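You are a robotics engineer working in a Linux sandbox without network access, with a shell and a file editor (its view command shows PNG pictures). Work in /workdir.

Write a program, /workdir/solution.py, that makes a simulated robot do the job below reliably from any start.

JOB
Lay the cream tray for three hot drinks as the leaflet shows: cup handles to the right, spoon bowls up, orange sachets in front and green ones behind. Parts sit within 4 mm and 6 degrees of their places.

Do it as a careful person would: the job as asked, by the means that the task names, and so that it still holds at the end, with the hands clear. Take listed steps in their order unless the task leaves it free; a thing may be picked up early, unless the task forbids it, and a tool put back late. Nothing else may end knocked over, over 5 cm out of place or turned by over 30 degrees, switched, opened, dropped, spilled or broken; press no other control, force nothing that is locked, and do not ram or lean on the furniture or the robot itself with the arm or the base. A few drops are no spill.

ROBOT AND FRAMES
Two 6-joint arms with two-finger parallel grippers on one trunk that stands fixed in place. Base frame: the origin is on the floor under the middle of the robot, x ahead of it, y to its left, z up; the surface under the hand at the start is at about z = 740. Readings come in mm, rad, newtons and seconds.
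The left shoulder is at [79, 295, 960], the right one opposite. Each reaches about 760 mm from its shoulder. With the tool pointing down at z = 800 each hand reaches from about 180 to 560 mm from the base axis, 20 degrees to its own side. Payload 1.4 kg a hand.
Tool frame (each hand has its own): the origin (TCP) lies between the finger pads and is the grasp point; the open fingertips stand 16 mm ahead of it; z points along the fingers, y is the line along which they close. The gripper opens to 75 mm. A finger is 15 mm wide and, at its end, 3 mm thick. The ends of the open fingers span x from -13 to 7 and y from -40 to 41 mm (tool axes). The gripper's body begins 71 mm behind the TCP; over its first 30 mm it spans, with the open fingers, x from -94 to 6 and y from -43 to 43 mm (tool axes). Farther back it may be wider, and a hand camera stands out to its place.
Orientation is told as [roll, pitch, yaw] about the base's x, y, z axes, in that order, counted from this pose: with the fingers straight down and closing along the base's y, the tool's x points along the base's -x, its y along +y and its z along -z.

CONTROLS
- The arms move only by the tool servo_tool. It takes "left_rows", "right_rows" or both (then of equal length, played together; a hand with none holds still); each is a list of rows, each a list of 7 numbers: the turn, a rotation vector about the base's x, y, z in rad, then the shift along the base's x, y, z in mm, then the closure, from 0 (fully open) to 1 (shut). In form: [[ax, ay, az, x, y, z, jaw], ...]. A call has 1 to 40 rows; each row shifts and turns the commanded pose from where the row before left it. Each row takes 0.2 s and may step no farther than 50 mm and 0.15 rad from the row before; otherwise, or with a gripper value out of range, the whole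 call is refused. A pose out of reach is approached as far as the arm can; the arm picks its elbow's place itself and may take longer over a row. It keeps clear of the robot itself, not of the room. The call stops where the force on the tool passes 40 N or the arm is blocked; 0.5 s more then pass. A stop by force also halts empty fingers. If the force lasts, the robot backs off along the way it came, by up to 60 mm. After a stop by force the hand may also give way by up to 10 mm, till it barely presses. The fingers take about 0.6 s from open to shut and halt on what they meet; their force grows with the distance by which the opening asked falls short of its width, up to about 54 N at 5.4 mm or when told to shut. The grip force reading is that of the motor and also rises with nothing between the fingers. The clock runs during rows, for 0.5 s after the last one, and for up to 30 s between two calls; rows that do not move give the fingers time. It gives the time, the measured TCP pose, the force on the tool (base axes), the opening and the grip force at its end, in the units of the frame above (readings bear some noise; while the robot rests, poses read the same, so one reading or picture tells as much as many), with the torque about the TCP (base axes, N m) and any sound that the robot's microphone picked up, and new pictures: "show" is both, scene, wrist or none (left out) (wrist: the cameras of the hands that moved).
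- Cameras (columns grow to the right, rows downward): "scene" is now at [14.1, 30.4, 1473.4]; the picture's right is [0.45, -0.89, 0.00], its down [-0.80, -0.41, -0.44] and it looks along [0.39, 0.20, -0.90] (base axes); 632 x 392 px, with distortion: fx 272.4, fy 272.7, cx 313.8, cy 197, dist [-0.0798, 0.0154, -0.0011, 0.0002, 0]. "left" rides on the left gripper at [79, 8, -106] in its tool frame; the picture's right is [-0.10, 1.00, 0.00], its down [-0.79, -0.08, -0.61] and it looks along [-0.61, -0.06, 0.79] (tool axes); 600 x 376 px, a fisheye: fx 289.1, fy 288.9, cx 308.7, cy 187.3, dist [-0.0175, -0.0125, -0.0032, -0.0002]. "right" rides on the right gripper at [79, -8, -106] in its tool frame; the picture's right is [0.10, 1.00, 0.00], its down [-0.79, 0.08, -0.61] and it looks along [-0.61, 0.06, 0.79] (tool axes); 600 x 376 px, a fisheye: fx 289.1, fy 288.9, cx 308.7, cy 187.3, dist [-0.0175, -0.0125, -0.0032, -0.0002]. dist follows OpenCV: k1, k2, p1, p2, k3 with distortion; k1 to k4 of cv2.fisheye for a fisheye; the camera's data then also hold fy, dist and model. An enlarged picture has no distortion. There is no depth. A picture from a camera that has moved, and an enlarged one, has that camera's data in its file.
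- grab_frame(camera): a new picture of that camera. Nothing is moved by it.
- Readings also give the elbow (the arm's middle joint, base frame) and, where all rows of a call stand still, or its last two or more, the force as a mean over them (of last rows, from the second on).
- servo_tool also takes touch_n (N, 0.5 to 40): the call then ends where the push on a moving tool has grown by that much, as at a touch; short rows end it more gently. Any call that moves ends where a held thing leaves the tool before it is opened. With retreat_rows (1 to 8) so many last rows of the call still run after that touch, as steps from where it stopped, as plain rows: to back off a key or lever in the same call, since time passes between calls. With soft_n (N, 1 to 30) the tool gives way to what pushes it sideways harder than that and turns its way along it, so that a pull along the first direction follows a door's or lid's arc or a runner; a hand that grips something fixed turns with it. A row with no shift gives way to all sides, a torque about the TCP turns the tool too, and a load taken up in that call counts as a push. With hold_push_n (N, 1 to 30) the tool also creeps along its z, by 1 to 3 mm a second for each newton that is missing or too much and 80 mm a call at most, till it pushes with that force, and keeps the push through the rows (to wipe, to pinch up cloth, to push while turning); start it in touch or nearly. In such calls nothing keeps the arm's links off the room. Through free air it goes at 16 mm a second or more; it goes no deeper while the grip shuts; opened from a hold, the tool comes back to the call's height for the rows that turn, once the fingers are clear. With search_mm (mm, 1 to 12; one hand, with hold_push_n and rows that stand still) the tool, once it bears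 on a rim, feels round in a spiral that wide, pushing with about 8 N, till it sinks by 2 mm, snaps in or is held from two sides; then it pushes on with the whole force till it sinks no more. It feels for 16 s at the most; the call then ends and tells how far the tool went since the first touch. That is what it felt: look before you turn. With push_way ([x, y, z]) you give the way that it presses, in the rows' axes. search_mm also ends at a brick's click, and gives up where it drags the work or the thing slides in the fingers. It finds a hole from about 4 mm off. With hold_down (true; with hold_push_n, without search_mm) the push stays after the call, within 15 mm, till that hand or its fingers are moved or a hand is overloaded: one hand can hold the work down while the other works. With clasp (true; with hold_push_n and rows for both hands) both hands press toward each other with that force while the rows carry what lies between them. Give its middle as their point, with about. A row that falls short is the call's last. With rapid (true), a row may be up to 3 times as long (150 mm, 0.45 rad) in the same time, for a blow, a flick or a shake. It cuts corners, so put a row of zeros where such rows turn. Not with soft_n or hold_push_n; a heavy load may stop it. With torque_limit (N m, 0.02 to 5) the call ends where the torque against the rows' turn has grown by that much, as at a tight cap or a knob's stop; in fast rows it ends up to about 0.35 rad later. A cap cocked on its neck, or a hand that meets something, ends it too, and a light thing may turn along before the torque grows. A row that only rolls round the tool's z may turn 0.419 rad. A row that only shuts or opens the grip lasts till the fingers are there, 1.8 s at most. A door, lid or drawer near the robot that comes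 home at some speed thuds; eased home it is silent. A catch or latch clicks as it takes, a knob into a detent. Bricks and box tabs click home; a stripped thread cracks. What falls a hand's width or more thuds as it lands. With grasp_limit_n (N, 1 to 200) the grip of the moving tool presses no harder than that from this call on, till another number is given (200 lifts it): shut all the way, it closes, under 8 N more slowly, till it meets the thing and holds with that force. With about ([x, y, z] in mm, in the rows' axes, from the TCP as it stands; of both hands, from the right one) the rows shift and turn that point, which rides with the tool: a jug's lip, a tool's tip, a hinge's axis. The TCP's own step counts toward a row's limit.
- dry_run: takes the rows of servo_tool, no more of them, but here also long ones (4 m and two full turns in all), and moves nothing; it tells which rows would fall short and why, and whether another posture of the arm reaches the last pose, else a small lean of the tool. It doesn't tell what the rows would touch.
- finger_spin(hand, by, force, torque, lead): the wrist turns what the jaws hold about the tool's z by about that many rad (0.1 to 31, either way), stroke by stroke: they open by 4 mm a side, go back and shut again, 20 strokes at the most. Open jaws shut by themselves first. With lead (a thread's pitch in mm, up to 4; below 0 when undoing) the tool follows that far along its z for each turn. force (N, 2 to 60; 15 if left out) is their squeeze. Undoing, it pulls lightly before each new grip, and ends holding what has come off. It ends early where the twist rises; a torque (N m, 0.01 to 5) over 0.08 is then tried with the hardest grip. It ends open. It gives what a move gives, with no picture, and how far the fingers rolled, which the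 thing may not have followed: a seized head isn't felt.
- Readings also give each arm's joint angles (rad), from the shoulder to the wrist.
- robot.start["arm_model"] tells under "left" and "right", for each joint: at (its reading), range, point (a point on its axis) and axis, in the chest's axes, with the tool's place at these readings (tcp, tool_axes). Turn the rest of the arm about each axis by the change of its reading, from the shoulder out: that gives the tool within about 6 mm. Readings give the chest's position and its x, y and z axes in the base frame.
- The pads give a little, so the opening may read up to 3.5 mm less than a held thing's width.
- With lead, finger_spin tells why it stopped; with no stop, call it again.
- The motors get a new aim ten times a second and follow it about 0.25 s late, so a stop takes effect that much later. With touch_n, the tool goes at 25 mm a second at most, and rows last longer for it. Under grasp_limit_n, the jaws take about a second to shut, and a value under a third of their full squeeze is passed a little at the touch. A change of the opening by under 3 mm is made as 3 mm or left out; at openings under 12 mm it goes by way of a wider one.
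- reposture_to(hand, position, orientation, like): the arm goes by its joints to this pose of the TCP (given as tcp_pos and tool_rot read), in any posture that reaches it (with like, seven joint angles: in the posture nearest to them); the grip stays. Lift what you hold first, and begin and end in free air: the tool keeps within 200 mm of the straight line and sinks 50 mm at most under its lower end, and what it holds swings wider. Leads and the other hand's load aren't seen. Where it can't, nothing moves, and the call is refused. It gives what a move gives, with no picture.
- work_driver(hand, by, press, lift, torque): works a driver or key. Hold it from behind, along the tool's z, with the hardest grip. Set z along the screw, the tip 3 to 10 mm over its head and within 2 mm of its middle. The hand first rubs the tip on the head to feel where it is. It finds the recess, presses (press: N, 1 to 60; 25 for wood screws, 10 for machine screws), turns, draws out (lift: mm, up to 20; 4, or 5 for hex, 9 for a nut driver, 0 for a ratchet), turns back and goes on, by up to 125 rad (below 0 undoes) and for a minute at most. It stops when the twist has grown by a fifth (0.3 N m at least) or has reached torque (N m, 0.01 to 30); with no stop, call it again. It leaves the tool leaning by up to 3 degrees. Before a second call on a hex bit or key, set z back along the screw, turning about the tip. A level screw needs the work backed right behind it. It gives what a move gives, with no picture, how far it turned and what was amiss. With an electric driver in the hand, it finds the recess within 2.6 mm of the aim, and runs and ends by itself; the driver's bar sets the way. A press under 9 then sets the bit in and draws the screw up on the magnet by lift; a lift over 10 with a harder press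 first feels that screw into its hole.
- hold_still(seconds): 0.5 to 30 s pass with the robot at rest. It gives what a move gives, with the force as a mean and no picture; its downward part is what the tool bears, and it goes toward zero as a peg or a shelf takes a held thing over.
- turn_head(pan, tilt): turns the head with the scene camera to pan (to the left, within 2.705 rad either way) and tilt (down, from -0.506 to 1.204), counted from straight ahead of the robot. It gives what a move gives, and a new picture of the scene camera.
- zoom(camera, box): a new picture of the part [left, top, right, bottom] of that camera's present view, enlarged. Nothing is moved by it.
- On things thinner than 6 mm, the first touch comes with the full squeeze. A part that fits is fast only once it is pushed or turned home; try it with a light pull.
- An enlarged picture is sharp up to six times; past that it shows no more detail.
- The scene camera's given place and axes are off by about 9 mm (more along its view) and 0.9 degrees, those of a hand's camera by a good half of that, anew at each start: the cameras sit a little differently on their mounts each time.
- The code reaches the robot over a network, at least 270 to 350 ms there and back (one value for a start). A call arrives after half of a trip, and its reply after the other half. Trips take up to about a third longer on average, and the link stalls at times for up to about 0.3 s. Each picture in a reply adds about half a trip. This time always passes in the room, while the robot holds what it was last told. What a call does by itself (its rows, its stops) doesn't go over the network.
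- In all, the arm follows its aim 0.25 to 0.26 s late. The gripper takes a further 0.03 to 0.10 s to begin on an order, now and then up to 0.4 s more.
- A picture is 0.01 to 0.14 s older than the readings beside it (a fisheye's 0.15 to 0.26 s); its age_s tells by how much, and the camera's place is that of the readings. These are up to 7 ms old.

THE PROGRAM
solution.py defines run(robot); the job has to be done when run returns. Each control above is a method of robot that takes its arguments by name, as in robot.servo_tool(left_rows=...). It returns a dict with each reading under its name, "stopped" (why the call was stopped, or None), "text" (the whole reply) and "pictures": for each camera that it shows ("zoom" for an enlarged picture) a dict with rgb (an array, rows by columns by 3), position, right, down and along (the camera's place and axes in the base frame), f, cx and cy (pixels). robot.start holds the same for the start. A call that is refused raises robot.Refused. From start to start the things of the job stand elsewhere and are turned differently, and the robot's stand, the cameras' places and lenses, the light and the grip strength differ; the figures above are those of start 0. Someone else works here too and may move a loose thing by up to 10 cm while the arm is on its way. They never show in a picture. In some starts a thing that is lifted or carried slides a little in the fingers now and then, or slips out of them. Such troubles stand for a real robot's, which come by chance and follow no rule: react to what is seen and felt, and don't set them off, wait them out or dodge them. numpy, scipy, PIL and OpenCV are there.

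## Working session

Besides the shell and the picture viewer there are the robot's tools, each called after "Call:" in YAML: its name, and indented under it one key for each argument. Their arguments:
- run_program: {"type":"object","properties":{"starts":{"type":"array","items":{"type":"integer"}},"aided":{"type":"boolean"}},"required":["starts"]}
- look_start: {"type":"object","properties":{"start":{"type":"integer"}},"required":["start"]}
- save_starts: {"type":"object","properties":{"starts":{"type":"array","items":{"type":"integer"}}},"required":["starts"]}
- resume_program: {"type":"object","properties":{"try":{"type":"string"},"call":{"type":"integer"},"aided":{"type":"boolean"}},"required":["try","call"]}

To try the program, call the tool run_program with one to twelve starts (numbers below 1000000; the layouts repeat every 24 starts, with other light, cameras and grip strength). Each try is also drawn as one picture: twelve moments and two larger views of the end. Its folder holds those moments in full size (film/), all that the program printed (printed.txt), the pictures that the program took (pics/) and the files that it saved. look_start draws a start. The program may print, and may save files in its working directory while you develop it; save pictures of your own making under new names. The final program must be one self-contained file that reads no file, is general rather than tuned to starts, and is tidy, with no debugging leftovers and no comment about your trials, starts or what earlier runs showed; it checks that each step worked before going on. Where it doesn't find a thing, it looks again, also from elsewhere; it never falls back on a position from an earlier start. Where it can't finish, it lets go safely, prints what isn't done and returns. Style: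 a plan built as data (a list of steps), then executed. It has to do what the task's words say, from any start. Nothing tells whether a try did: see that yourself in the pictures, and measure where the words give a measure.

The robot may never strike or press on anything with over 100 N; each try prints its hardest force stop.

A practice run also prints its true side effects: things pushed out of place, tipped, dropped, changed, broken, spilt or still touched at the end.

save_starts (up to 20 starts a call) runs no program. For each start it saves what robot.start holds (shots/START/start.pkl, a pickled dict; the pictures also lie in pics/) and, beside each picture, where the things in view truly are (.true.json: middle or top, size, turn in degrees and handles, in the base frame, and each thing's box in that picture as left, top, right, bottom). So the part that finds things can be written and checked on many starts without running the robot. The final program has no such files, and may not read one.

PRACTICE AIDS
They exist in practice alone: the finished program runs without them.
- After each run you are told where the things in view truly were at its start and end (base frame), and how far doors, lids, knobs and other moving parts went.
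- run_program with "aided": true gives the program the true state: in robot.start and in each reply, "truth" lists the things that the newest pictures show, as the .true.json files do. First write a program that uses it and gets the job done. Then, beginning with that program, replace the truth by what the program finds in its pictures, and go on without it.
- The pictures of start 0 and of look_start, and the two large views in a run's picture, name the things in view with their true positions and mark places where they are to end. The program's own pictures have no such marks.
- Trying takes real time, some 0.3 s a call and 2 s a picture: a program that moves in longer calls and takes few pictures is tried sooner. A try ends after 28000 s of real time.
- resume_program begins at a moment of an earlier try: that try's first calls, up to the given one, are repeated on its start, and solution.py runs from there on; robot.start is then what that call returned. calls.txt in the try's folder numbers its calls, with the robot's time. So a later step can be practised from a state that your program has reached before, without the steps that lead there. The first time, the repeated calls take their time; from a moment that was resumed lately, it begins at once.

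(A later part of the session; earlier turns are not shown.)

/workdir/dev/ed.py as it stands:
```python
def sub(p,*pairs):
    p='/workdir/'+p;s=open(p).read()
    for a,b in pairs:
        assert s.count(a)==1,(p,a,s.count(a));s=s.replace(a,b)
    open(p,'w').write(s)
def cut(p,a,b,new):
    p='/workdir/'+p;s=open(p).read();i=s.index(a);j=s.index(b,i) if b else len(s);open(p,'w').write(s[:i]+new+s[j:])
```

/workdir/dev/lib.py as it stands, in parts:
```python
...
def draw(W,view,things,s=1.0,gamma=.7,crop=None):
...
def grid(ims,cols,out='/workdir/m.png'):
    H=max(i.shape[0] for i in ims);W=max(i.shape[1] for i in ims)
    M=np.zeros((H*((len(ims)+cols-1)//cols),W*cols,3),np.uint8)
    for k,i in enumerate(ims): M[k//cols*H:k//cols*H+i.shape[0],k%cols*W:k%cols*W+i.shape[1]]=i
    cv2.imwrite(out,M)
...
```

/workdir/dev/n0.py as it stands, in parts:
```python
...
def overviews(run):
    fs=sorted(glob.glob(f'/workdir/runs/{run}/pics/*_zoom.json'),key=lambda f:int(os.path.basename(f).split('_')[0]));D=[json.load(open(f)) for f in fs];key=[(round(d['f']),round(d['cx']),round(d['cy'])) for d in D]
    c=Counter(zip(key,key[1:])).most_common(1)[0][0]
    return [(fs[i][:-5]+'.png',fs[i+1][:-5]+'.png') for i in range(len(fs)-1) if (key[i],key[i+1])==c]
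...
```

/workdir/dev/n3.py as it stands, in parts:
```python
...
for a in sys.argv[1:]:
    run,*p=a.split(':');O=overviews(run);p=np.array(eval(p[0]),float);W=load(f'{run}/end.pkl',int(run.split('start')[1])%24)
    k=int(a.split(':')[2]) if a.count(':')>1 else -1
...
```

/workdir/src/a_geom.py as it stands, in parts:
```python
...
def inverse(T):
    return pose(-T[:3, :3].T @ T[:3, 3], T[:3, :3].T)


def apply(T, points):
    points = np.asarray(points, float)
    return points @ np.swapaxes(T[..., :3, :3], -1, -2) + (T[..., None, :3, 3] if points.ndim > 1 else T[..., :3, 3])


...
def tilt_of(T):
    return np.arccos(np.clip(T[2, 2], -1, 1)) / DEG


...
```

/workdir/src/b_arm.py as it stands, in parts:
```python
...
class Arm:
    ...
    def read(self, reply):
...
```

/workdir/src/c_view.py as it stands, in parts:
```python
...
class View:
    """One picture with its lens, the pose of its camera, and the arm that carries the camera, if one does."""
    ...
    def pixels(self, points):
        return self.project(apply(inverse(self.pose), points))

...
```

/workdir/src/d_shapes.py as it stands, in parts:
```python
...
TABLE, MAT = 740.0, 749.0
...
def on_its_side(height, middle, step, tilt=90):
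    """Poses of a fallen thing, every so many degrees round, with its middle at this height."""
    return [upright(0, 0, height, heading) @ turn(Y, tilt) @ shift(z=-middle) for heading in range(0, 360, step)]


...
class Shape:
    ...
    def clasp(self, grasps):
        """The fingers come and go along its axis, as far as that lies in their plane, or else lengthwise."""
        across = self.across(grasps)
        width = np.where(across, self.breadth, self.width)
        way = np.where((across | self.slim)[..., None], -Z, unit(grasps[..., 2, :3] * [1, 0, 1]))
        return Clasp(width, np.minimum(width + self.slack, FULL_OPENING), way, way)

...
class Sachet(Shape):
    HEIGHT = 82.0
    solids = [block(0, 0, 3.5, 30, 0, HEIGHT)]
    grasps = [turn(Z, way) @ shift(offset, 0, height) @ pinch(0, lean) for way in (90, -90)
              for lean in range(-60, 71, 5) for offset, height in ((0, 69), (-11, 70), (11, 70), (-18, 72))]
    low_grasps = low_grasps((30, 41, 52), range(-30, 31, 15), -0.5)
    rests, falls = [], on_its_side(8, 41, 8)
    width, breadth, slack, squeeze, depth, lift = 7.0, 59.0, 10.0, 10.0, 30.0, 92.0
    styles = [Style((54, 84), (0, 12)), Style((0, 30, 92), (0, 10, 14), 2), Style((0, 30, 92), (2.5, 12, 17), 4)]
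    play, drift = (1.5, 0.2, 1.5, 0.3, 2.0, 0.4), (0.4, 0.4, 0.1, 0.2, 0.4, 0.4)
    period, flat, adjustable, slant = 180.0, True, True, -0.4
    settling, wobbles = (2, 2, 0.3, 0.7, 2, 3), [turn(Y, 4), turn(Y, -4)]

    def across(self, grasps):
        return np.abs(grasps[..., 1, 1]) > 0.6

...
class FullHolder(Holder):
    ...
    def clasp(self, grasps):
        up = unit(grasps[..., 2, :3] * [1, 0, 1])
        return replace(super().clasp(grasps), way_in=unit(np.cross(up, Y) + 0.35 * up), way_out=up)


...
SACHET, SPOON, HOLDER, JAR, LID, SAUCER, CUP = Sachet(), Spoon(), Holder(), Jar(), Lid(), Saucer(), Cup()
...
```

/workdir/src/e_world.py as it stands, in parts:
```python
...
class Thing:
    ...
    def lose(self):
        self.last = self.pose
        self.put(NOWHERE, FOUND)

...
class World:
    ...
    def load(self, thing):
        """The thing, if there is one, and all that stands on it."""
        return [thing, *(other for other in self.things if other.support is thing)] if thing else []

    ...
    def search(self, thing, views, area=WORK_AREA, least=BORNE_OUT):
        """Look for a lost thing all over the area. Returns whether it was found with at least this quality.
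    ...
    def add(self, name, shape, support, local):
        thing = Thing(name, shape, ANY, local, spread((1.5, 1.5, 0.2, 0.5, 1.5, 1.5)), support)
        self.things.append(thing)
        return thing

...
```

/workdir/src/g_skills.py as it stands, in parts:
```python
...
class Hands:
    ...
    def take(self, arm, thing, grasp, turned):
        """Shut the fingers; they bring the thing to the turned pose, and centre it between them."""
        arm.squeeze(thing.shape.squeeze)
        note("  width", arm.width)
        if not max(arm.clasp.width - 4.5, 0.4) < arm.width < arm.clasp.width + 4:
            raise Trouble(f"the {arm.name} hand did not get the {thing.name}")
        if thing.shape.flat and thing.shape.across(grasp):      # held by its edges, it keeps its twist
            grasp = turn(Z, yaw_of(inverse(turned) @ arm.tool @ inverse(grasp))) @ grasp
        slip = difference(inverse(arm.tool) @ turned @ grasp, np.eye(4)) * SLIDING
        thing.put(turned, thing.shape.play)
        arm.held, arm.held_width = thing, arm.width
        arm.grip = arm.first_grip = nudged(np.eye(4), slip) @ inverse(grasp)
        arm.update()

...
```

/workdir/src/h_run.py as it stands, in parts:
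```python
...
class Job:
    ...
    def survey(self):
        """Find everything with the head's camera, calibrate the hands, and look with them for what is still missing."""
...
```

```bash
cd /workdir; cat src/c_view.py; cat dev/tail.py; cat dev/build.sh dev/r_a.py; cat dev/n2.py dev/n0.py
```

```text
# ------------------------------------------------------------------ pictures and edge fitting

class View:
    """One picture with its lens, the pose of its camera, and the arm that carries the camera, if one does."""

    def __init__(self, picture, camera=None, arm=None):
        self.rgb = np.asarray(picture["rgb"], np.float32)
        self.height, self.width = self.rgb.shape[:2]
        axes = np.array([picture["right"], picture["down"], picture["along"]], float).T
        self.pose = pose(picture["position"], Rotation.from_matrix(axes).as_matrix()) if camera is None else camera
        self.arm, self.gradients = arm, {}
        self.focal = np.array([picture["f"], picture.get("fy", picture["f"])], float)
        self.centre = np.array([picture["cx"], picture["cy"]], float) - 0.5
        self.fisheye = picture.get("model") == "fisheye"
        self.dist = np.asarray(picture.get("dist", np.zeros(5)), float)

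    def project(self, P):
        """Camera coordinates to pixels; what lies out of the lens's field gets far-off pixels."""
        k, xy, z = self.dist, P[..., :2], P[..., 2:]
        if self.fisheye:
            r = np.maximum(np.hypot(xy[..., :1], xy[..., 1:]), 1e-9)
            t = np.minimum(np.arctan2(r, z), 1.5)
            t2 = t * t
            xy = xy / r * t * (1 + t2 * (k[0] + t2 * (k[1] + t2 * (k[2] + t2 * k[3]))))
        else:
            xy = xy / np.maximum(z, 1.0)
        if k.any() and not self.fisheye:
            r2 = np.minimum((xy * xy).sum(-1, keepdims=True), 3.0)
            x, y = xy[..., :1], xy[..., 1:]
            skew = np.concatenate([2 * k[2] * x * y + k[3] * (r2 + 2 * x * x),
                                   k[2] * (r2 + 2 * y * y) + 2 * k[3] * x * y], -1)
            xy = xy * (1 + r2 * (k[0] + r2 * k[1])) + skew
        return xy * self.focal + self.centre

    def pixels(self, points):
        return self.project(apply(inverse(self.pose), points))

    def rays(self, pixels):
        """Pixels to unit directions in camera coordinates."""
        pixels = np.asarray(pixels, float)
        guess = (pixels - self.centre) / self.focal
        for _ in range(12):
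            r = np.maximum(np.linalg.norm(guess, axis=-1, keepdims=True), 1e-9)
            d = (np.concatenate([guess / r * np.sin(r), np.cos(r)], -1) if self.fisheye
                 else np.concatenate([guess, np.ones_like(r)], -1))
            guess = guess + (pixels - self.project(100 * d)) / self.focal
        return unit(d)

    def sample(self, pixels, image=None):
        uv = np.asarray(pixels, np.float32)
        flat = uv.reshape(-1, 2)
        padded = np.pad(flat, ((0, -len(flat) % 256), (0, 0))).reshape(-1, 256, 2)
        out = cv2.remap(self.rgb if image is None else image, padded, None, cv2.INTER_LINEAR,
                        borderMode=cv2.BORDER_REPLICATE)
        return out.reshape(-1, *out.shape[2:])[:len(flat)].reshape(*uv.shape[:-1], *out.shape[2:])

    def gradient(self, kind, blur):
        """For each pixel the way in which an edge of this kind would face outward; its length tends to 1."""
        if (kind, blur) not in self.gradients:
            image = cv2.GaussianBlur(self.rgb, (0, 0), blur) + 10
            light = image.sum(-1, keepdims=True)
            if kind in (ANY, WHITE):
                planes = np.log(image) / 2
            elif kind in (DARK, BLACK, BRIGHT):
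                planes = np.log(light) / (-2 if kind == BRIGHT else 2)
            else:
                planes = -(image @ HUES[kind])[..., None] / light
            g = np.stack(np.gradient(planes, axis=(1, 0)), -1) * 3 * blur
            length = np.linalg.norm(g, axis=-1, keepdims=True)
            strongest = length.argmax(2)[:, :, None]
            self.gradients[kind, blur] = np.take_along_axis(g / (0.05 + length), strongest, 2)[:, :, 0].astype(np.float32)
        return self.gradients[kind, blur]

    def shows(self, pixels, border=3):
        u, v = pixels[..., 0], pixels[..., 1]
        inside = (u >= border) & (u < self.width - border) & (v >= border) & (v < self.height - border)
        return inside & (np.hypot(u - self.centre[0], v - self.centre[1]) < self.focal[0]) if self.fisheye else inside


# What changes across an edge, from its inner to its outer side: anything, the brightness, or the thing's colour.
ANY, DARK, BRIGHT, WHITE, BLACK, RED, GREEN, BLUE, YELLOW, ORANGE, PURPLE = range(11)
COLOURS = {"white": WHITE, "black": BLACK, "red": RED, "green": GREEN, "blue": BLUE, "yellow": YELLOW,
           "orange": ORANGE, "purple": PURPLE}
HUES = np.array([[0, 0, 0]] * 5 + [[1, -.5, -.5], [-.35, 1, -.65], [-.9, -.1, 1], [.75, .25, -1], [1, -.15, -.85],
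                                   [.15, -1, .85]], np.float32)


def colour_share(rgb, kind):
    """The share of these samples, which are scaled so that white is about 1, that show the colour."""
    light = rgb.mean(-1)
    chroma = (rgb - light[..., None]) / (3 * light[..., None] + 0.15)
    strength = np.linalg.norm(chroma, axis=-1)
    if kind == WHITE:
        return np.mean((strength < 0.06) & (light > 0.2), -1)
    if kind == BLACK:
        return np.mean((strength < 0.06) & (light < 0.33), -1)
    return np.mean((strength > 0.05) & (chroma @ unit(HUES[kind]) > 0.85 * strength), -1)


@dataclass
class Edges:
    """Points on a model's edges, with their tangents, outward directions, kinds and weights."""
    at: np.ndarray
    along: np.ndarray
    out: np.ndarray
    kind: np.ndarray
    weight: np.ndarray

    @staticmethod
    def of(at, along, out, kind, weight=1.0):
        n = len(at)
        return Edges(at, np.broadcast_to(along, (n, 3)), np.broadcast_to(out, (n, 3)),
                     np.broadcast_to(kind, n), np.broadcast_to(weight, n).astype(float))

    @staticmethod
    def join(parts):
        return Edges(*(np.concatenate([getattr(p, name) for p in parts]) for name in Edges.__annotations__))

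    def __len__(self):
        return len(self.at)

    def __getitem__(self, chosen):
        return Edges(*(getattr(self, name)[chosen] for name in Edges.__annotations__))

    def thinned(self, count):
        return self[np.linspace(0, len(self) - 1, min(count, len(self))).astype(int)]

    def moved(self, T):
        R = T[:3, :3].T
        return Edges(apply(T, self.at), self.along @ R, self.out @ R, self.kind, self.weight)


def edge_pixels(view, edges):
    """Pixels and outward unit normals of edges given in the base frame."""
    uv = view.pixels(edges.at)
    tangent = unit(view.pixels(edges.at + 0.3 * edges.along) - uv)
    normal = tangent[:, ::-1] * [1, -1]
    side = ((view.pixels(edges.at + 0.3 * edges.out) - uv) * normal).sum(1)
    return uv, normal * np.where(side < 0, -1, 1)[:, None]


def edge_strength(inner, outer, kind):
    """How well the colours (edges, samples, 3) on the two sides suit each kind of edge; 0.1 is a plain one."""
    light_in, light_out = inner.sum(-1) + 30, outer.sum(-1) + 30
    hue, kind = HUES[kind][:, None], kind[:, None]
    tint = (inner * hue).sum(-1) / light_in - (outer * hue).sum(-1) / light_out
    rise = (light_out - light_in) / (light_in + light_out)
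    change = np.abs(outer - inner).sum(-1) / (light_in + light_out)
    return np.select([(kind == ANY) | (kind == WHITE), (kind == DARK) | (kind == BLACK), kind == BRIGHT],
                     [change, rise, -rise], tint + 0.2 * change)


def find_edges(view, uv, normal, kind, reach):
    """Offset along each normal of the likeliest edge within reach (pixels), and its strength."""
    step = 0.5
    count = int(np.ceil(reach / step)) + 3
    offsets = np.arange(-count, count + 1) * step
    line = uv[:, None] + offsets[:, None] * normal[:, None]
    across = normal[:, None, ::-1] * [1, -1]
    profile = sum(view.sample(line + s * across) for s in (-1.5, -.5, .5, 1.5)) / 4
    strength = edge_strength(profile[:, :-4], profile[:, 4:], kind)
    slope = np.linalg.norm(profile[:, 4:] - profile[:, :-4], axis=-1)
    offsets = offsets[2:-2]
    peak = (slope[:, 1:-1] >= slope[:, :-2]) & (slope[:, 1:-1] > slope[:, 2:])
    merit = np.sqrt(np.maximum(strength[:, 1:-1], 0)) * peak * np.exp(-0.5 * (offsets[1:-1] / reach) ** 2)
    best = merit.argmax(1) + 1
    rows = np.arange(len(uv))
    a, b, c = slope[rows, best - 1], slope[rows, best], slope[rows, best + 1]
    fine = np.clip(0.5 * (a - c) / np.minimum(a - 2 * b + c, -1e-6), -.5, .5)
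    return offsets[best] + fine * step, np.where(merit.max(1) > 0, strength[rows, best], 0)


def edge_merit(view, uv, normal, kind, blur):
    """How well edges would suit the picture at the pixels (edges, trials, 2): a change across and none along."""
    merit = np.zeros(uv.shape[:2])
    for k in np.unique(kind):
        g, n = view.sample(uv[kind == k], view.gradient(k, blur)), normal[kind == k, None]
        across = g[..., 0] * n[..., 0] + g[..., 1] * n[..., 1]
        along = g[..., 0] * n[..., 1] - g[..., 1] * n[..., 0]
        merit[kind == k] = (np.abs(across) if k in (ANY, WHITE) else across) - 0.8 * np.abs(along)
    return merit


def best_shift(view, edges, reach, blur=1.2):
    """The shift in the picture, within reach (pixels), that brings the edges best onto the picture's; and its merit."""
    edges = edges.thinned(200)
    uv, normal = edge_pixels(view, edges)
    axis = np.arange(-reach, reach + 0.1, 1.25 * blur)
    shifts = np.stack(np.meshgrid(axis, axis), -1).reshape(-1, 2)
    at = uv[:, None] + shifts
    merit = edges.weight @ (edge_merit(view, at, normal, edges.kind, blur) * view.shows(at, 0)) / edges.weight.sum()
    best = (merit * (1 - 0.15 * (shifts ** 2).sum(1) / reach ** 2)).argmax()
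    return shifts[best], merit[best]


@dataclass(eq=False)
class Fit:
    x: np.ndarray
    covariance: np.ndarray
    tally: dict

    def seen(self, thing):
        """How many edge points of the thing should be in view."""
        return self.tally[thing][1]

    def support(self, thing):
        """The share of them that the pictures bear out."""
        return self.tally[thing][0] / max(self.seen(thing), 10)


NEAR, WIDE, VERY_WIDE = (4, 2.5, 1.5), (9, 6, 4, 2.5, 1.5), (14, 12, 9, 6, 4, 2.5, 1.5)


def fit_edges(pairs, outline, assume, prior, reaches, start=None):
    """Find the parameters for which the things' outlines lie on the edges in the views.

    `pairs` are (view, thing); `outline(view, thing)` gives the visible edges in the thing's frame; `assume(x)` sets
    the poses of views and things for parameters x, whose prior has zero mean and this covariance.
    """
    stiffness = np.linalg.inv(prior)
    x = np.zeros(len(prior)) if start is None else np.array(start, float)
    for reach in reaches:
        probes = []
        for step in 0.01 * np.eye(len(x)):
            assume(x + step)
            probes.append([inverse(view.pose) @ thing.pose for view, thing in pairs])
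        assume(x)
        rows, gaps, weights, owners = [np.zeros((0, len(x)))], [[]], [[]], [[]]
        for i, (view, thing) in enumerate(pairs):
            edges = outline(view, thing)
            if len(edges):
                uv, normal = edge_pixels(view, edges.moved(thing.pose))
                gap, strength = find_edges(view, uv, normal, edges.kind, reach)
                moved = view.project(apply(np.array([probe[i] for probe in probes]), edges.at))
                rows.append(((moved - uv) * normal).sum(-1).T / 0.01)
                gaps.append(gap)
                weights.append(edges.weight * np.clip((strength - 0.012) / 0.05, 0, 1))
                owners.append(np.full(len(edges), i))
        J, gap, weight, owner = np.vstack(rows), *map(np.concatenate, (gaps, weights, owners))
        dx = np.zeros(len(x))
        for scale in reach * np.array([1, .7, .5, .35, .35]):
            w = weight / (1 + ((gap - J @ dx) / scale) ** 2) ** 2 / (1.0 + 0.25 * reach) ** 2
            information = J.T @ (J * w[:, None]) + stiffness
            dx = np.linalg.solve(information, J.T @ (w * gap) - stiffness @ x)
        x = x + dx
    assume(x)
    good = (np.abs(gap - J @ dx) < 1.2) & (weight > 0.12)
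    tally = {thing: np.zeros(2) for _, thing in pairs}
    for i, (_, thing) in enumerate(pairs):
        tally[thing] += good[owner == i].sum(), (owner == i).sum()
    return Fit(x, np.linalg.inv(information), tally)



import pickle, time, traceback, sys
np.set_printoptions(precision=1, suppress=True, linewidth=200, floatmode="fixed")
REC, DEV = [], dict(log=sys.stdout, truth={}, calls=0, clock=0, doubts=[], out=[], job=None, forces=[])
def say(*w): print(*[round(x, 2) if isinstance(x, float) else x for x in w], file=DEV["log"])
def fmt(v): return " ".join("%.1f" % x for x in v)
def short(t): return t.name[0] + t.name.split()[-1][:3]
def true_local(thing):
    """true pose of the thing's box centre in the true tray frame: x y z yaw tilt"""
    T = DEV["truth"].get("list") or []
    tr = [x for x in T if "tray" in x["name"]]
    if not tr or not DEV["job"]: return ""
    F = inverse(upright(*tr[0]["centre"][:2], 749, tr[0]["yaw"] + 90)); mine = apply(inverse(DEV["job"].world.tray.pose), thing.middle)
    c = [x for x in T if thing.name in x["name"]]
    if not c: return ""
    x = min(c, key=lambda x: norm(apply(F, x["centre"]) - mine))
    return "TRUE " + fmt([*apply(F, x["centre"]), x["yaw"] - tr[0]["yaw"], x["tilt"]])
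def believed(thing):
    T = inverse(DEV["job"].world.tray.pose) @ thing.pose
    return "mine " + fmt([*apply(T, thing.shape.middle), yaw_of(T), tilt_of(T)])
def note(*words):
    k = words[0]
    if k == "doubt":
        DEV["doubts"].append(words[1:]); return
    if DEV["doubts"]:
        say("doubts", *[f"{n[0]}{n.split()[-1][:3]} {q:.2f}/{s:.0f}" for n, q, s in DEV["doubts"] if q < 0.62]); DEV["doubts"].clear()
    if k == "look":
        _, arm, fit, things, n = words
        say(f"L{len(REC)+1:03d}{'!'*(n-1)} c{DEV['calls']} cam[{fmt(fit.x[:6])}]", *[f"{short(t)} {fit.support(t):.2f}/{fit.seen(t):.0f} [{fmt(d)}]" for t, d in zip(things, fit.x[6:].reshape(-1, 6))],
            *[f"tray {fit.support(t):.2f}/{fit.seen(t):.0f}" for t in fit.tally if t.name == "tray"])
    elif k == "job": DEV["job"] = words[1]
    elif k == "end": dump(words[1], "end")
    elif k == "measure":
        _, t, fit = words; say(f"measure L{len(REC)+1:03d}", t.name, f"{fit.support(t):.2f}/{fit.seen(t):.0f}", believed(t), true_local(t))
    elif k == "inspect":
        for t in [words[1], *words[2]]: say(f"inspect L{len(REC):03d}", t.name, *words[3:], believed(t), true_local(t))
    elif k == "collect":
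        J = DEV["job"]; n = DEV["n"] = DEV.get("n", 0) + 1; dump(J, f"c{n:02d}")
        pickle.dump(dict(views=[dict({a: b for a, b in v.__dict__.items() if a not in ("arm", "gradients", "rgb")}, rgb=v.rgb.astype(np.uint8), arm=v.arm and v.arm.name) for v in words[2]],
                         truth=DEV["truth"].get("list"), width=J.arms[0].width), open(f"v{n:02d}.pkl", "wb")); say("collect", n)
    elif k == "  turn":
        t = [t for t in DEV["job"].world.things if t.name == "holder"][0]; say(*words[:-1], believed(t), true_local(t))
    elif k == "placed":
        _, place, t = words; e = place.error(t); say("placed", t.name, "%.1f/%.1f" % e, believed(t), true_local(t)); DEV["out"].append("%s %.1f/%.1f" % (short(t), *e))
    elif k == "  lower":
        s = words[-1].support
        say(*words[:-1], *([believed(s), true_local(s)] if isinstance(s.shape, Holder) else []))
    elif k == "=====":
        if len(REC) and not DEV.get("surveyed"): DEV["surveyed"] = 1; dump(DEV["job"], "survey")
        say(*words, "call", DEV["calls"], "clock", DEV["clock"], "cpu", round(time.process_time()))
    elif k.startswith("TROUBLE"):
        tb = traceback.extract_tb(words[1].__traceback__)
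        say(k, repr(words[1]), "call", DEV["calls"], *[f"{f.name}:{f.lineno}" for f in tb]); DEV["out"].append(f"<{words[1]}>")
    elif k not in ("sighting", "purple", "green", "orange") or DEV.get("surveyed"):
        say(*words)
        if k in ("MOVED", "FOUND"): DEV["out"].append(f"<{k} {words[1]} {words[2] if k == 'FOUND' else ''}>")
def record(world, view, extra, loose, poses):
    old = [t.local for t in loose]
    for t, T in sorted(zip(loose, poses), key=lambda e: e[0].level): t.pose = T
    ims = []
    for v in [view, *extra]:
        im = np.ascontiguousarray((255 * (v.rgb[..., ::-1] / 255) ** .75).astype(np.uint8))
        im = cv2.resize(im, None, fx=1.5, fy=1.5, interpolation=cv2.INTER_CUBIC)
        for t in loose:
            e = world.outline(v, t)
            if len(e) == 0: continue
            uv, n = edge_pixels(v, e.moved(t.pose)); gap, st = find_edges(v, uv, n, e.kind, 1.5)
            for u, g, k in zip(uv, gap, st):
                cv2.circle(im, tuple(np.round(((u + .5) * 1.5 - .5) * 16).astype(int)), 16, (255, 0, 255) if abs(g) < 1 and k > .02 else (0, 255, 255), -1, cv2.LINE_AA, 4)
        ims.append(im)
    for t, T in zip(loose, old): t.local = T
    REC.append(0)
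    for k, im in enumerate(ims): cv2.imwrite(f"look{len(REC):03d}{'abcd'[k]}.jpg", im, [cv2.IMWRITE_JPEG_QUALITY, 88])
def dump(job, name):
    W = job.world; np.save("forces.npy", np.array(DEV["forces"]))
    if W.scene is None: return
    pickle.dump(dict(things=[(t.name, type(t.shape).__name__, t.colour, t.pose, t.covariance) for t in W.things], scene=W.scene.pose, whites={(k.name if k else None): v for k, v in W.whites.items()},
                     supports=[W.things.index(t.support) if t.support else None for t in W.things],
                     arms=[(a.errors, a.covariance, a.q) for a in W.arms]), open(name + ".pkl", "wb"))
class Spy:
    def __init__(self, robot): self.robot, self.start, self.Refused = robot, robot.start, robot.Refused
    def __getattr__(self, name):
        def call(**k):
            DEV["calls"] += 1
            for a in DEV["job"].arms if DEV["job"] and name == "servo_tool" and "DROP" in globals() else ():
                rows = k.get(a.name + "_rows")
                if rows and a.held and len(rows) > 12:
                    kind = a.held.name.split()[-1]; DEV["carry", kind] = n = DEV.get(("carry", kind), 0) + 1
                    if n in DROP.get(kind, ()):
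                        rng = np.random.default_rng(int(abs(self.start["left_tcp_pos"][0]) * 10) + n); i = int(rng.uniform(0, 1) * (len(rows) - 4)) + 1
                        k[a.name + "_rows"] = rows = rows[:i] + [[0.0] * 6 + [max(0.0, 1 - (a.width + 6) / 75)]] * 2 + [[0.0] * 6 + [1.0]] * 5
                        k[a.name + "_rows"] = rows[-40:]; say("INJECTED DROP", kind, i)
            r = getattr(self.robot, name)(**k)
            if r.get("truth") and any("tray" in x["name"] for x in r["truth"]): DEV["truth"]["list"] = r["truth"]
            DEV["clock"] = r.get("clock", DEV["clock"])
            for h in ("left", "right"):
                if name == "servo_tool" and h + "_rows" in k:
                    q = r[h + "_joint angles"]; DEV["forces"].append((DEV["calls"], h == "left", *q, *r[h + "_wrist_force"]))
            extra = [l for l in r.get("text", "").splitlines() if any(w in l.lower() for w in ("sound", "heard", "thud", "click"))]
            if extra: say("  SOUND", DEV["calls"], *extra)
            return r
        return call
#!/bin/bash
# build.sh runfile 'python prelude'
cd /workdir; (cat src/*.py dev/tail.py; echo "$2"; cat dev/$1) > solution.py; python3 -m py_compile solution.py && python3 -m pyflakes solution.py 2>/dev/null | grep -v redefinition | head

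real_run = run
def run(robot):
    global make_plan
    DEV["log"] = open("log.txt", "w", buffering=1)
    if "ONLY" in globals():
        full = make_plan(); make_plan = lambda: [s for s in full if any(w in s.name for w in ONLY)]
    try:
        real_run(Spy(robot))
    except Exception:
        traceback.print_exc(file=DEV["log"]); print("CRASH", traceback.format_exc()[-400:])
    print("; ".join(DEV["out"]), "calls", DEV["calls"], "clock", DEV["clock"])
exec(open('/workdir/dev/n0.py').read().split("if __na"+"me__")[0])
ims=[]
for run,a,b,name in [('035_start145',663,726,'spoon'),('033_start143',379,445,'spoon'),('034_start128',413,492,'spoon'),('034_start150',435,498,'spoon'),('034_start150',435,521,'spoon'),('032_start103',369,431,'sachet'),('031_start104',1170,1205,'jar')]:
    O=overviews(run);nums=[int(os.path.basename(o[0]).split('_')[0]) for o in O]
    s=int(run.split('start')[1])
    try: W=load(f'{run}/survey.pkl',s%24)
    except Exception as e: print(run,e);continue
    get_=lambda n:[View(pic(p),W.scene.pose) for p in O[nums.index(n)]]
    t=get(W,name if name!='jar' else 'yellow jar');t.backdrop=get_(a);W.panorama=get_(b);t.lose()
    W.close_up=lambda thing:max(W.panorama,key=lambda v:(lambda p:min(p[0],p[1],v.width-p[0],v.height-p[1]))(v.pixels(thing.middle)))
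    def note(*w):
        if w[0]=='sighting': print('   ',*w)
    t0=time.time();ok=W.search(t,W.panorama);print(run,ok,apply(inverse(W.tray.pose),t.middle),tilt_of(t.pose),round(time.time()-t0,1))
    if ok:
        v=W.close_up(t);ims.append(draw(W,v,[t],2.0,crop=(t.middle,170)))
grid(ims,4)
exec(open('/workdir/dev/t4.py').read())
def overviews(run):
    fs=sorted(glob.glob(f'/workdir/runs/{run}/pics/*_zoom.json'),key=lambda f:int(os.path.basename(f).split('_')[0]));D=[json.load(open(f)) for f in fs];key=[(round(d['f']),round(d['cx']),round(d['cy'])) for d in D]
    c=Counter(zip(key,key[1:])).most_common(1)[0][0]
    return [(fs[i][:-5]+'.png',fs[i+1][:-5]+'.png') for i in range(len(fs)-1) if (key[i],key[i+1])==c]
def change(new,old):
    a,b=(np.log(cv2.GaussianBlur(v.rgb,(0,0),1.0)+20) for v in (new,old));d=a-b
    d=d-cv2.GaussianBlur(d,(0,0),5)
    return np.abs(d).max(-1)
if __name__=='__main__':
    ims=[]
    for run,n in [('035_start145',740),('033_start143',449),('034_start128',498),('034_start150',529),('032_start103',441),('031_start104',1234)]:
        O=overviews(run);nums=[int(os.path.basename(o[0]).split('_')[0]) for o in O];print(run,nums)
        k=min(range(len(O)),key=lambda i:abs(nums[i]-n))
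        if run=='035_start145': k=len(O)-3
        for j in (0,1):
            new,old=View(pic(O[k][j])),View(pic(O[k-1][j]));c=change(new,old);print(new.rgb.shape,np.percentile(c,[50,90,99]).round(3))
            if j==(0 if run in('034_start150',) else 1): ims+=[new.rgb[...,::-1].astype(np.uint8),np.repeat(np.clip(c*2000,0,255)[...,None],3,2).astype(np.uint8)]
    grid([cv2.resize(i,None,fx=.62,fy=.62,interpolation=cv2.INTER_AREA) for i in ims],4)
```

```bash
cd /workdir; for d in runs/03*; do awk -v d=$(basename $d) '/^measure/ {for(i=1;i<=NF;i++) if($i=="mine" && $(i+5)>45) print d, $0}' $d/log.txt 2>/dev/null | head -4; done | cut -c1-170; cat dev/t4.py; cat dev/t2.py | head -40
```

```text
035_start104 measure L098 spoon 0.55/145 #4 0.37 mine 135.2 -210.1 0.7 -86.1 87.1 TRUE 109.0 -432.0 65.0 0.0 0.0
035_start104 measure L101 spoon 0.47/163 #2 0.45 mine -48.6 -198.9 15.7 -175.5 88.2 TRUE 32.0 -431.0 64.0 0.0 10.0
035_start104 measure L108 spoon 0.64/121 #1 0.60 mine 135.6 -70.9 10.9 -90.0 89.6 TRUE 121.2 -412.9 65.0 1.0 0.0
035_start124 measure L143 spoon 0.62/132 #5 0.58 mine 14.0 -306.7 2.0 -86.5 89.9 TRUE 18.0 -433.0 64.0 1.0 10.0
035_start124 measure L146 spoon 0.50/123 #3 0.42 mine 78.6 -197.1 8.0 178.7 91.1 TRUE 18.0 -433.0 64.0 1.0 10.0
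035_start124 measure L151 spoon 0.76/17 #0 0.76 mine 125.8 -80.9 6.5 91.5 90.5 TRUE 61.0 130.0 69.0 242.0 0.0
035_start145 measure L111 spoon 0.79/70 #2 0.52 mine 122.9 -81.2 10.5 91.3 90.3 TRUE 54.0 -111.0 14.0 180.0 98.0
035_start145 measure L114 spoon 0.23/206 #2 0.19 mine 155.4 -141.9 9.0 125.1 88.6 TRUE 54.0 -111.0 14.0 180.0 98.0
037_start127 measure L045 green sachet 0.52/50 mine 113.6 -278.1 9.7 -88.1 95.6 TRUE 133.4 -252.7 27.0 -1.0 32.0
037_start127 measure L048 green sachet 0.33/67 mine 123.4 -259.5 6.6 -165.9 92.0 TRUE 133.4 -252.7 27.0 -1.0 32.0
037_start133 measure L035 orange sachet 0.28/160 mine 132.6 -247.0 11.8 39.1 84.4 TRUE 122.0 -225.0 24.0 0.0 91.0
037_start133 measure L042 orange sachet 0.30/46 mine 193.0 -203.1 4.8 -109.9 95.0 TRUE 159.0 -247.0 24.0 61.0 98.0
037_start133 measure L045 orange sachet 0.35/48 mine 191.4 -202.7 5.7 -109.8 93.4 TRUE 159.0 -247.0 24.0 61.0 98.0
037_start133 measure L048 orange sachet 0.88/42 mine 194.0 -183.6 4.4 -93.6 87.8 TRUE 159.0 -247.0 24.0 61.0 98.0
037_start136 measure L046 green sachet 0.89/237 mine 184.1 -138.4 2.2 7.2 80.4 TRUE 185.0 -138.0 1.0 8.0 79.0
037_start136 measure L052 green sachet 0.84/240 mine 184.1 -137.4 3.0 7.7 80.0 TRUE 185.0 -137.0 1.0 8.0 79.0
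037_start136 measure L058 green sachet 0.87/240 mine 183.9 -137.0 2.7 7.5 80.3 TRUE 185.0 -137.0 1.0 8.0 79.0
037_start136 measure L064 green sachet 0.82/241 mine 183.7 -136.8 3.2 7.6 81.6 TRUE 185.0 -136.0 1.0 8.0 79.0
037_start139 measure L050 green sachet 0.20/103 mine -28.0 -250.5 8.9 -3.6 88.3 TRUE 2.3 -270.1 48.0 2.0 76.0
037_start139 measure L057 green sachet 0.38/72 mine -5.9 -254.2 9.9 -18.9 87.9 TRUE 15.3 -267.3 34.0 -19.0 120.0
037_start139 measure L060 green sachet 0.47/81 mine -2.0 -253.5 -8.4 -9.9 93.5 TRUE 15.3 -267.3 34.0 -19.0 120.0
exec(open('/workdir/dev/t2.py').read().split("if __na"+"me__")[0])
class Refused(Exception): pass
def job(s,W=None):
    W=W or world(s);W.robot.Refused=Refused;J=Job(W.robot,make_plan());J.world,J.arms,J.hands=W,W.arms,Hands(W);return J
exec(open('/workdir/dev/lib.py').read())
def world(s):
    F=FakeScene(s);W=World(F,[Arm(F,'left'),Arm(F,'right')]);things,cam=pickle.load(open(f'/workdir/dev/cache/w{s}.pkl','rb'))
    W.scene=View(F.L['scene'],cam);SH={type(x).__name__:x for x in (TRAY,BOX,FULL_BOX,STAND,LEAFLET,SACHET,SPOON,HOLDER,JAR,LID,SAUCER,CUP)}
    for n,sh,c,T in things: t=Thing(n,SH[sh],c);t.put(T,(.8,.8,.5,.5,.5,1));W.things.append(t)
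    W.tray=W.things[0];W.balance(W.scene);tr=F.truth[0];W.TT=W.tray.pose@inverse(upright(*tr['centre'][:2],749,tr['yaw']+90))
    if os.environ.get('TRUE'):
        M=inverse(W.TT)
        for t in W.things: t.pose=M@t.pose
    for t in W.things:
        if t.shape.flat: t.put(t.pose,(.8,.8,.2,.5,.5,1),get(W,'box' if t.shape is SACHET else 'stand'))
    return W
def load(path,s=0):
    D=pickle.load(open(glob.glob(f'/workdir/runs/{path}')[0],'rb'));F=FakeScene(s);W=World(F,[Arm(F,'left'),Arm(F,'right')]);W.scene=View(F.L['scene'],D['scene'])
    SH={type(x).__name__:x for x in (TRAY,BOX,FULL_BOX,STAND,LEAFLET,SACHET,SPOON,HOLDER,JAR,LID,SAUCER,CUP,FULL_HOLDER)}
    W.things=[Thing(n,SH[sh],c,T,C) for n,sh,c,T,C in D['things']];W.tray=W.things[0]
    for t,k in sorted(zip(W.things,D.get('supports',[])),key=lambda e:e[1] or 0):
        if k is not None: T=t.pose;t.support=W.things[k];t.pose=T
    W.whites={None:D['whites'][None]}
    for a,(e,C,q) in zip(W.arms,D['arms']): a.errors,a.covariance,a.q=e,C,q;a.reading=a.chain.tool(q);a.update()
    return W
def get(W,n): return [t for t in W.things if n in t.name][0]
def true_pose(W,n,sh):
    x=[x for x in W.robot.truth if n in x['name']][0];return W.TT@upright(*x['centre'],x['yaw']+(90 if sh is HOLDER else 0))@shift(*-sh.middle-(12*X if sh is CUP else 0))
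if __name__=='__main__':
    ims=[]
    W=world(4);t=get(W,'box');v=W.close_up(t);ims.append(draw(W,v,[t],1.4,crop=(t.middle,250)));ims.append(draw(W,v,[x for x in W.things if 'sachet' in x.name],1.4,crop=(t.middle,250)))
    t=get(W,'stand');v=W.close_up(t);ims.append(draw(W,v,[t]+[x for x in W.things if 'spoon' in x.name],1.5,crop=(t.middle+[0,0,30],250)))
    W=world(11);t=get(W,'red saucer');t.pose=true_pose(W,'red saucer',SAUCER);v=W.close_up(t);ims.append(draw(W,v,[t],1.7,crop=(t.middle,250)))
    t=get(W,'holder');t.pose=true_pose(W,'holder',HOLDER);v=W.close_up(t);ims.append(draw(W,v,[t],2,crop=(t.middle,250)))
    W=world(17);t=get(W,'holder');v=W.close_up(t);ims.append(draw(W,v,[t],2,crop=(t.middle,250)))
    grid(ims,3)
```

```bash
cd /workdir; cat > dev/e.py <<'EOF'
exec(open('ed.py').read())
sub('src/g_skills.py',
("max(arm.clasp.width - 4.5, 0.4) <", "max(0.96 * arm.clasp.width - 4.3, 0.4) <"),
)
sub('src/d_shapes.py',
("    rests, falls = [], on_its_side(8, 41, 8)\n", """    rests, falls = [], [T for height, tilt in ((8, 90), (24, 60), (24, 90), (24, 120), (45, 75), (45, 105))
                        for T in on_its_side(height, 41, 9, tilt)]
"""))
EOF
cd dev; python3 e.py; cd ..
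for r in 127 133 139; do grep -n -E "INJECTED|TROUBLE|sighting|FOUND" runs/037_start$r/log.txt | head -8 | cut -c1-150; done
cat > dev/n4.py <<'EOF'
exec(open('/workdir/dev/n0.py').read().split("if __na"+"me__")[0])
for run in ('037_start127','037_start133','037_start139','037_start136'):
    O=overviews(run);print(run,[int(os.path.basename(o[0]).split('_')[0]) for o in O])
EOF
python3 dev/n4.py
```

```text
97:TROUBLE Trouble('the yellow jar has been moved') call 230 carry_out:2628 pick:2230 approach:2200 check_round:2188
100:sighting yellow jar [ 312.0 -184.4  746.0] 0.0 0.97
101:FOUND yellow jar True [ 313.0 -178.3  739.3] 10.18 [ 313.1 -178.4  739.1]
113:INJECTED DROP sachet 7
114:TROUBLE Trouble('the green sachet slipped from the left hand') call 267 carry_out:2629 put:2308 travel:2105 swing:359 follow:353 play_rows:331 che
117:sighting green sachet [402.0  -3.9 757.0] 90.0 0.0
118:sighting green sachet [538.6 -85.0 757.0] 90.0 0.01
119:sighting green sachet [ 528.9 -114.9  757.0] 90.0 0.0
82:INJECTED DROP sachet 6
83:TROUBLE Trouble('the orange sachet slipped from the right hand') call 192 carry_out:2629 put:2308 travel:2105 swing:359 follow:353 play_rows:331 ch
89:FOUND purple sachet True [ 573.9 -165.4  752.6] 4.8 [ 577.1 -165.6  752.8]
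92:sighting orange sachet [ 575.4 -161.7  757.0] 90.0 0.51
93:sighting orange sachet [692.0 -75.3 757.0] 90.0 0.47
94:sighting orange sachet [ 413.8 -191.4  757.0] 90.0 0.32
95:sighting orange sachet [ 590.9 -127.9  757.0] 90.0 0.41
96:FOUND orange sachet True [ 573.8 -162.2  756.8] 84.44 [ 576.8 -145.4  866.4]
122:INJECTED DROP sachet 9
124:TROUBLE Trouble('the green sachet slipped from the right hand') call 309 carry_out:2629 put:2311 line_up:2288 step:367 follow:353 play_rows:331 ch
130:sighting green sachet [398.2 -32.1 757.0] 90.0 0.32
131:sighting green sachet [399.4 -45.7 757.0] 90.0 0.48
132:sighting green sachet [478.6  13.0 757.0] 90.0 0.34
133:FOUND green sachet False [    0.0     0.0 -3000.0] 0.0 [497.2 -26.1 817.8]
134:sighting green sachet [385.0  -8.0 757.0] 90.0 0.9
146:TROUBLE Trouble('the green sachet is not where it should be') call 359 carry_out:2628 pick:2230 approach:2207 watch:2175
037_start127 [12, 63, 132, 202, 263, 279, 319, 373, 387]
037_start133 [12, 67, 133, 200, 240, 301, 338, 361]
037_start139 [12, 65, 139, 213, 280, 317, 365, 421, 447, 464]
037_start136 [12, 68, 133, 228, 293, 331, 380, 430, 476, 523, 569, 614, 659, 704]
```

```bash
cd /workdir; cat > dev/n4.py <<'EOF'
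exec(open('/workdir/dev/n0.py').read().split("if __na"+"me__")[0])
ims=[]
for run,a,b,name,last in [('037_start127',279,319,'green',(560,-100)),('037_start133',200,240,'orange',(577,-145)),('037_start139',280,317,'green',(497,-26)),('037_start136',228,293,'green',(600,100))]:
    O=overviews(run);nums=[int(os.path.basename(o[0]).split('_')[0]) for o in O]
    s=int(run.split('start')[1])
    W=load(f'{run}/end.pkl',s%24);S=load(f'{run}/survey.pkl',s%24)
    for t,u in zip(W.things,S.things):
        if not t.support and t.shape is not SACHET: t.pose=u.pose
    get_=lambda n:[View(pic(p),W.scene.pose) for p in O[nums.index(n)]]
    t=[x for x in W.things if x.shape is SACHET and not x.support][0];t.backdrop=get_(a);W.panorama=get_(b);t.lose()
    W.close_up=lambda thing:max(W.panorama,key=lambda v:(lambda p:min(p[0],p[1],v.width-p[0],v.height-p[1]))(v.pixels(thing.middle)))
    def note(*w):
        if w[0]=='sighting': print('   ',*w,apply(inverse(W.tray.pose),t.middle),round(tilt_of(t.pose)))
    t0=time.time();ok=W.search(t,W.panorama,np.add(last,[[-200],[200]]));print(run,t.name,ok,apply(inverse(W.tray.pose),t.middle),tilt_of(t.pose),round(time.time()-t0,1))
    v=W.panorama[1];p=t.middle if ok else np.r_[last,MAT]
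    ims.append(draw(W,v,[t] if ok else [],3.0,crop=(p,130)))
grid(ims,4)
EOF
python3 dev/n4.py
```

```text
    sighting green sachet [483.6   40.   783.39] 75.0 0.0 [  42.72 -264.3    45.  ] 75
    sighting green sachet [540. -85. 757.] 90.0 0.02 [ 136.8  -347.84    7.19] 91
    sighting green sachet [442.2   -0.88 783.39] 75.0 0.0 [  35.15 -344.34   45.  ] 75
    sighting green sachet [516.   -79.6  783.39] 75.0 0.0 [ 115.15 -343.9    45.  ] 75
037_start127 green sachet False [ -401.06  -306.72 -3708.  ] 0.0 69.2
    sighting orange sachet [ 563.89 -158.11  752.5 ] 59.99999999999999 0.64 [ 119.32 -244.59   22.23] 63
    sighting orange sachet [ 540.96 -152.28  783.39] 75.0 0.62 [ 102.73 -241.78   45.22] 75
    sighting orange sachet [ 588.01 -169.99  757.  ] 90.0 0.62 [ 139.31 -246.84    6.32] 91
    sighting orange sachet [688.64 -92.88 793.5 ] 119.99999999999999 0.44 [ 187.72 -215.8    22.43] 122
037_start133 orange sachet True [ 119.32 -244.59   22.23] 62.825413584946766 57.1
    sighting green sachet [479.2  217.12 783.39] 75.0 0.0 [ 21.85 -65.29  45.  ] 75
    sighting green sachet [505.12 209.64 752.5 ] 59.99999999999999 0.0 [ 37.85 -65.59  24.  ] 60
    sighting green sachet [410.8  217.12 804.61] 105.0 0.0 [-34.14 -64.21  45.  ] 105
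    sighting green sachet [416.88 209.64 793.5 ] 119.99999999999999 0.0 [-18.14 -64.51  24.  ] 120
037_start139 green sachet False [ -454.49  -234.13 -3708.  ] 0.0 32.4
    sighting green sachet [512.93 210.45 793.5 ] 119.99999999999999 0.0 [127.83  -0.54  24.  ] 120
    sighting green sachet [480.4  212.   804.61] 105.0 0.14 [99.98 -2.6  45.21] 105
037_start136 green sachet False [ -421.44  -213.28 -3708.  ] 0.0 46.9
```

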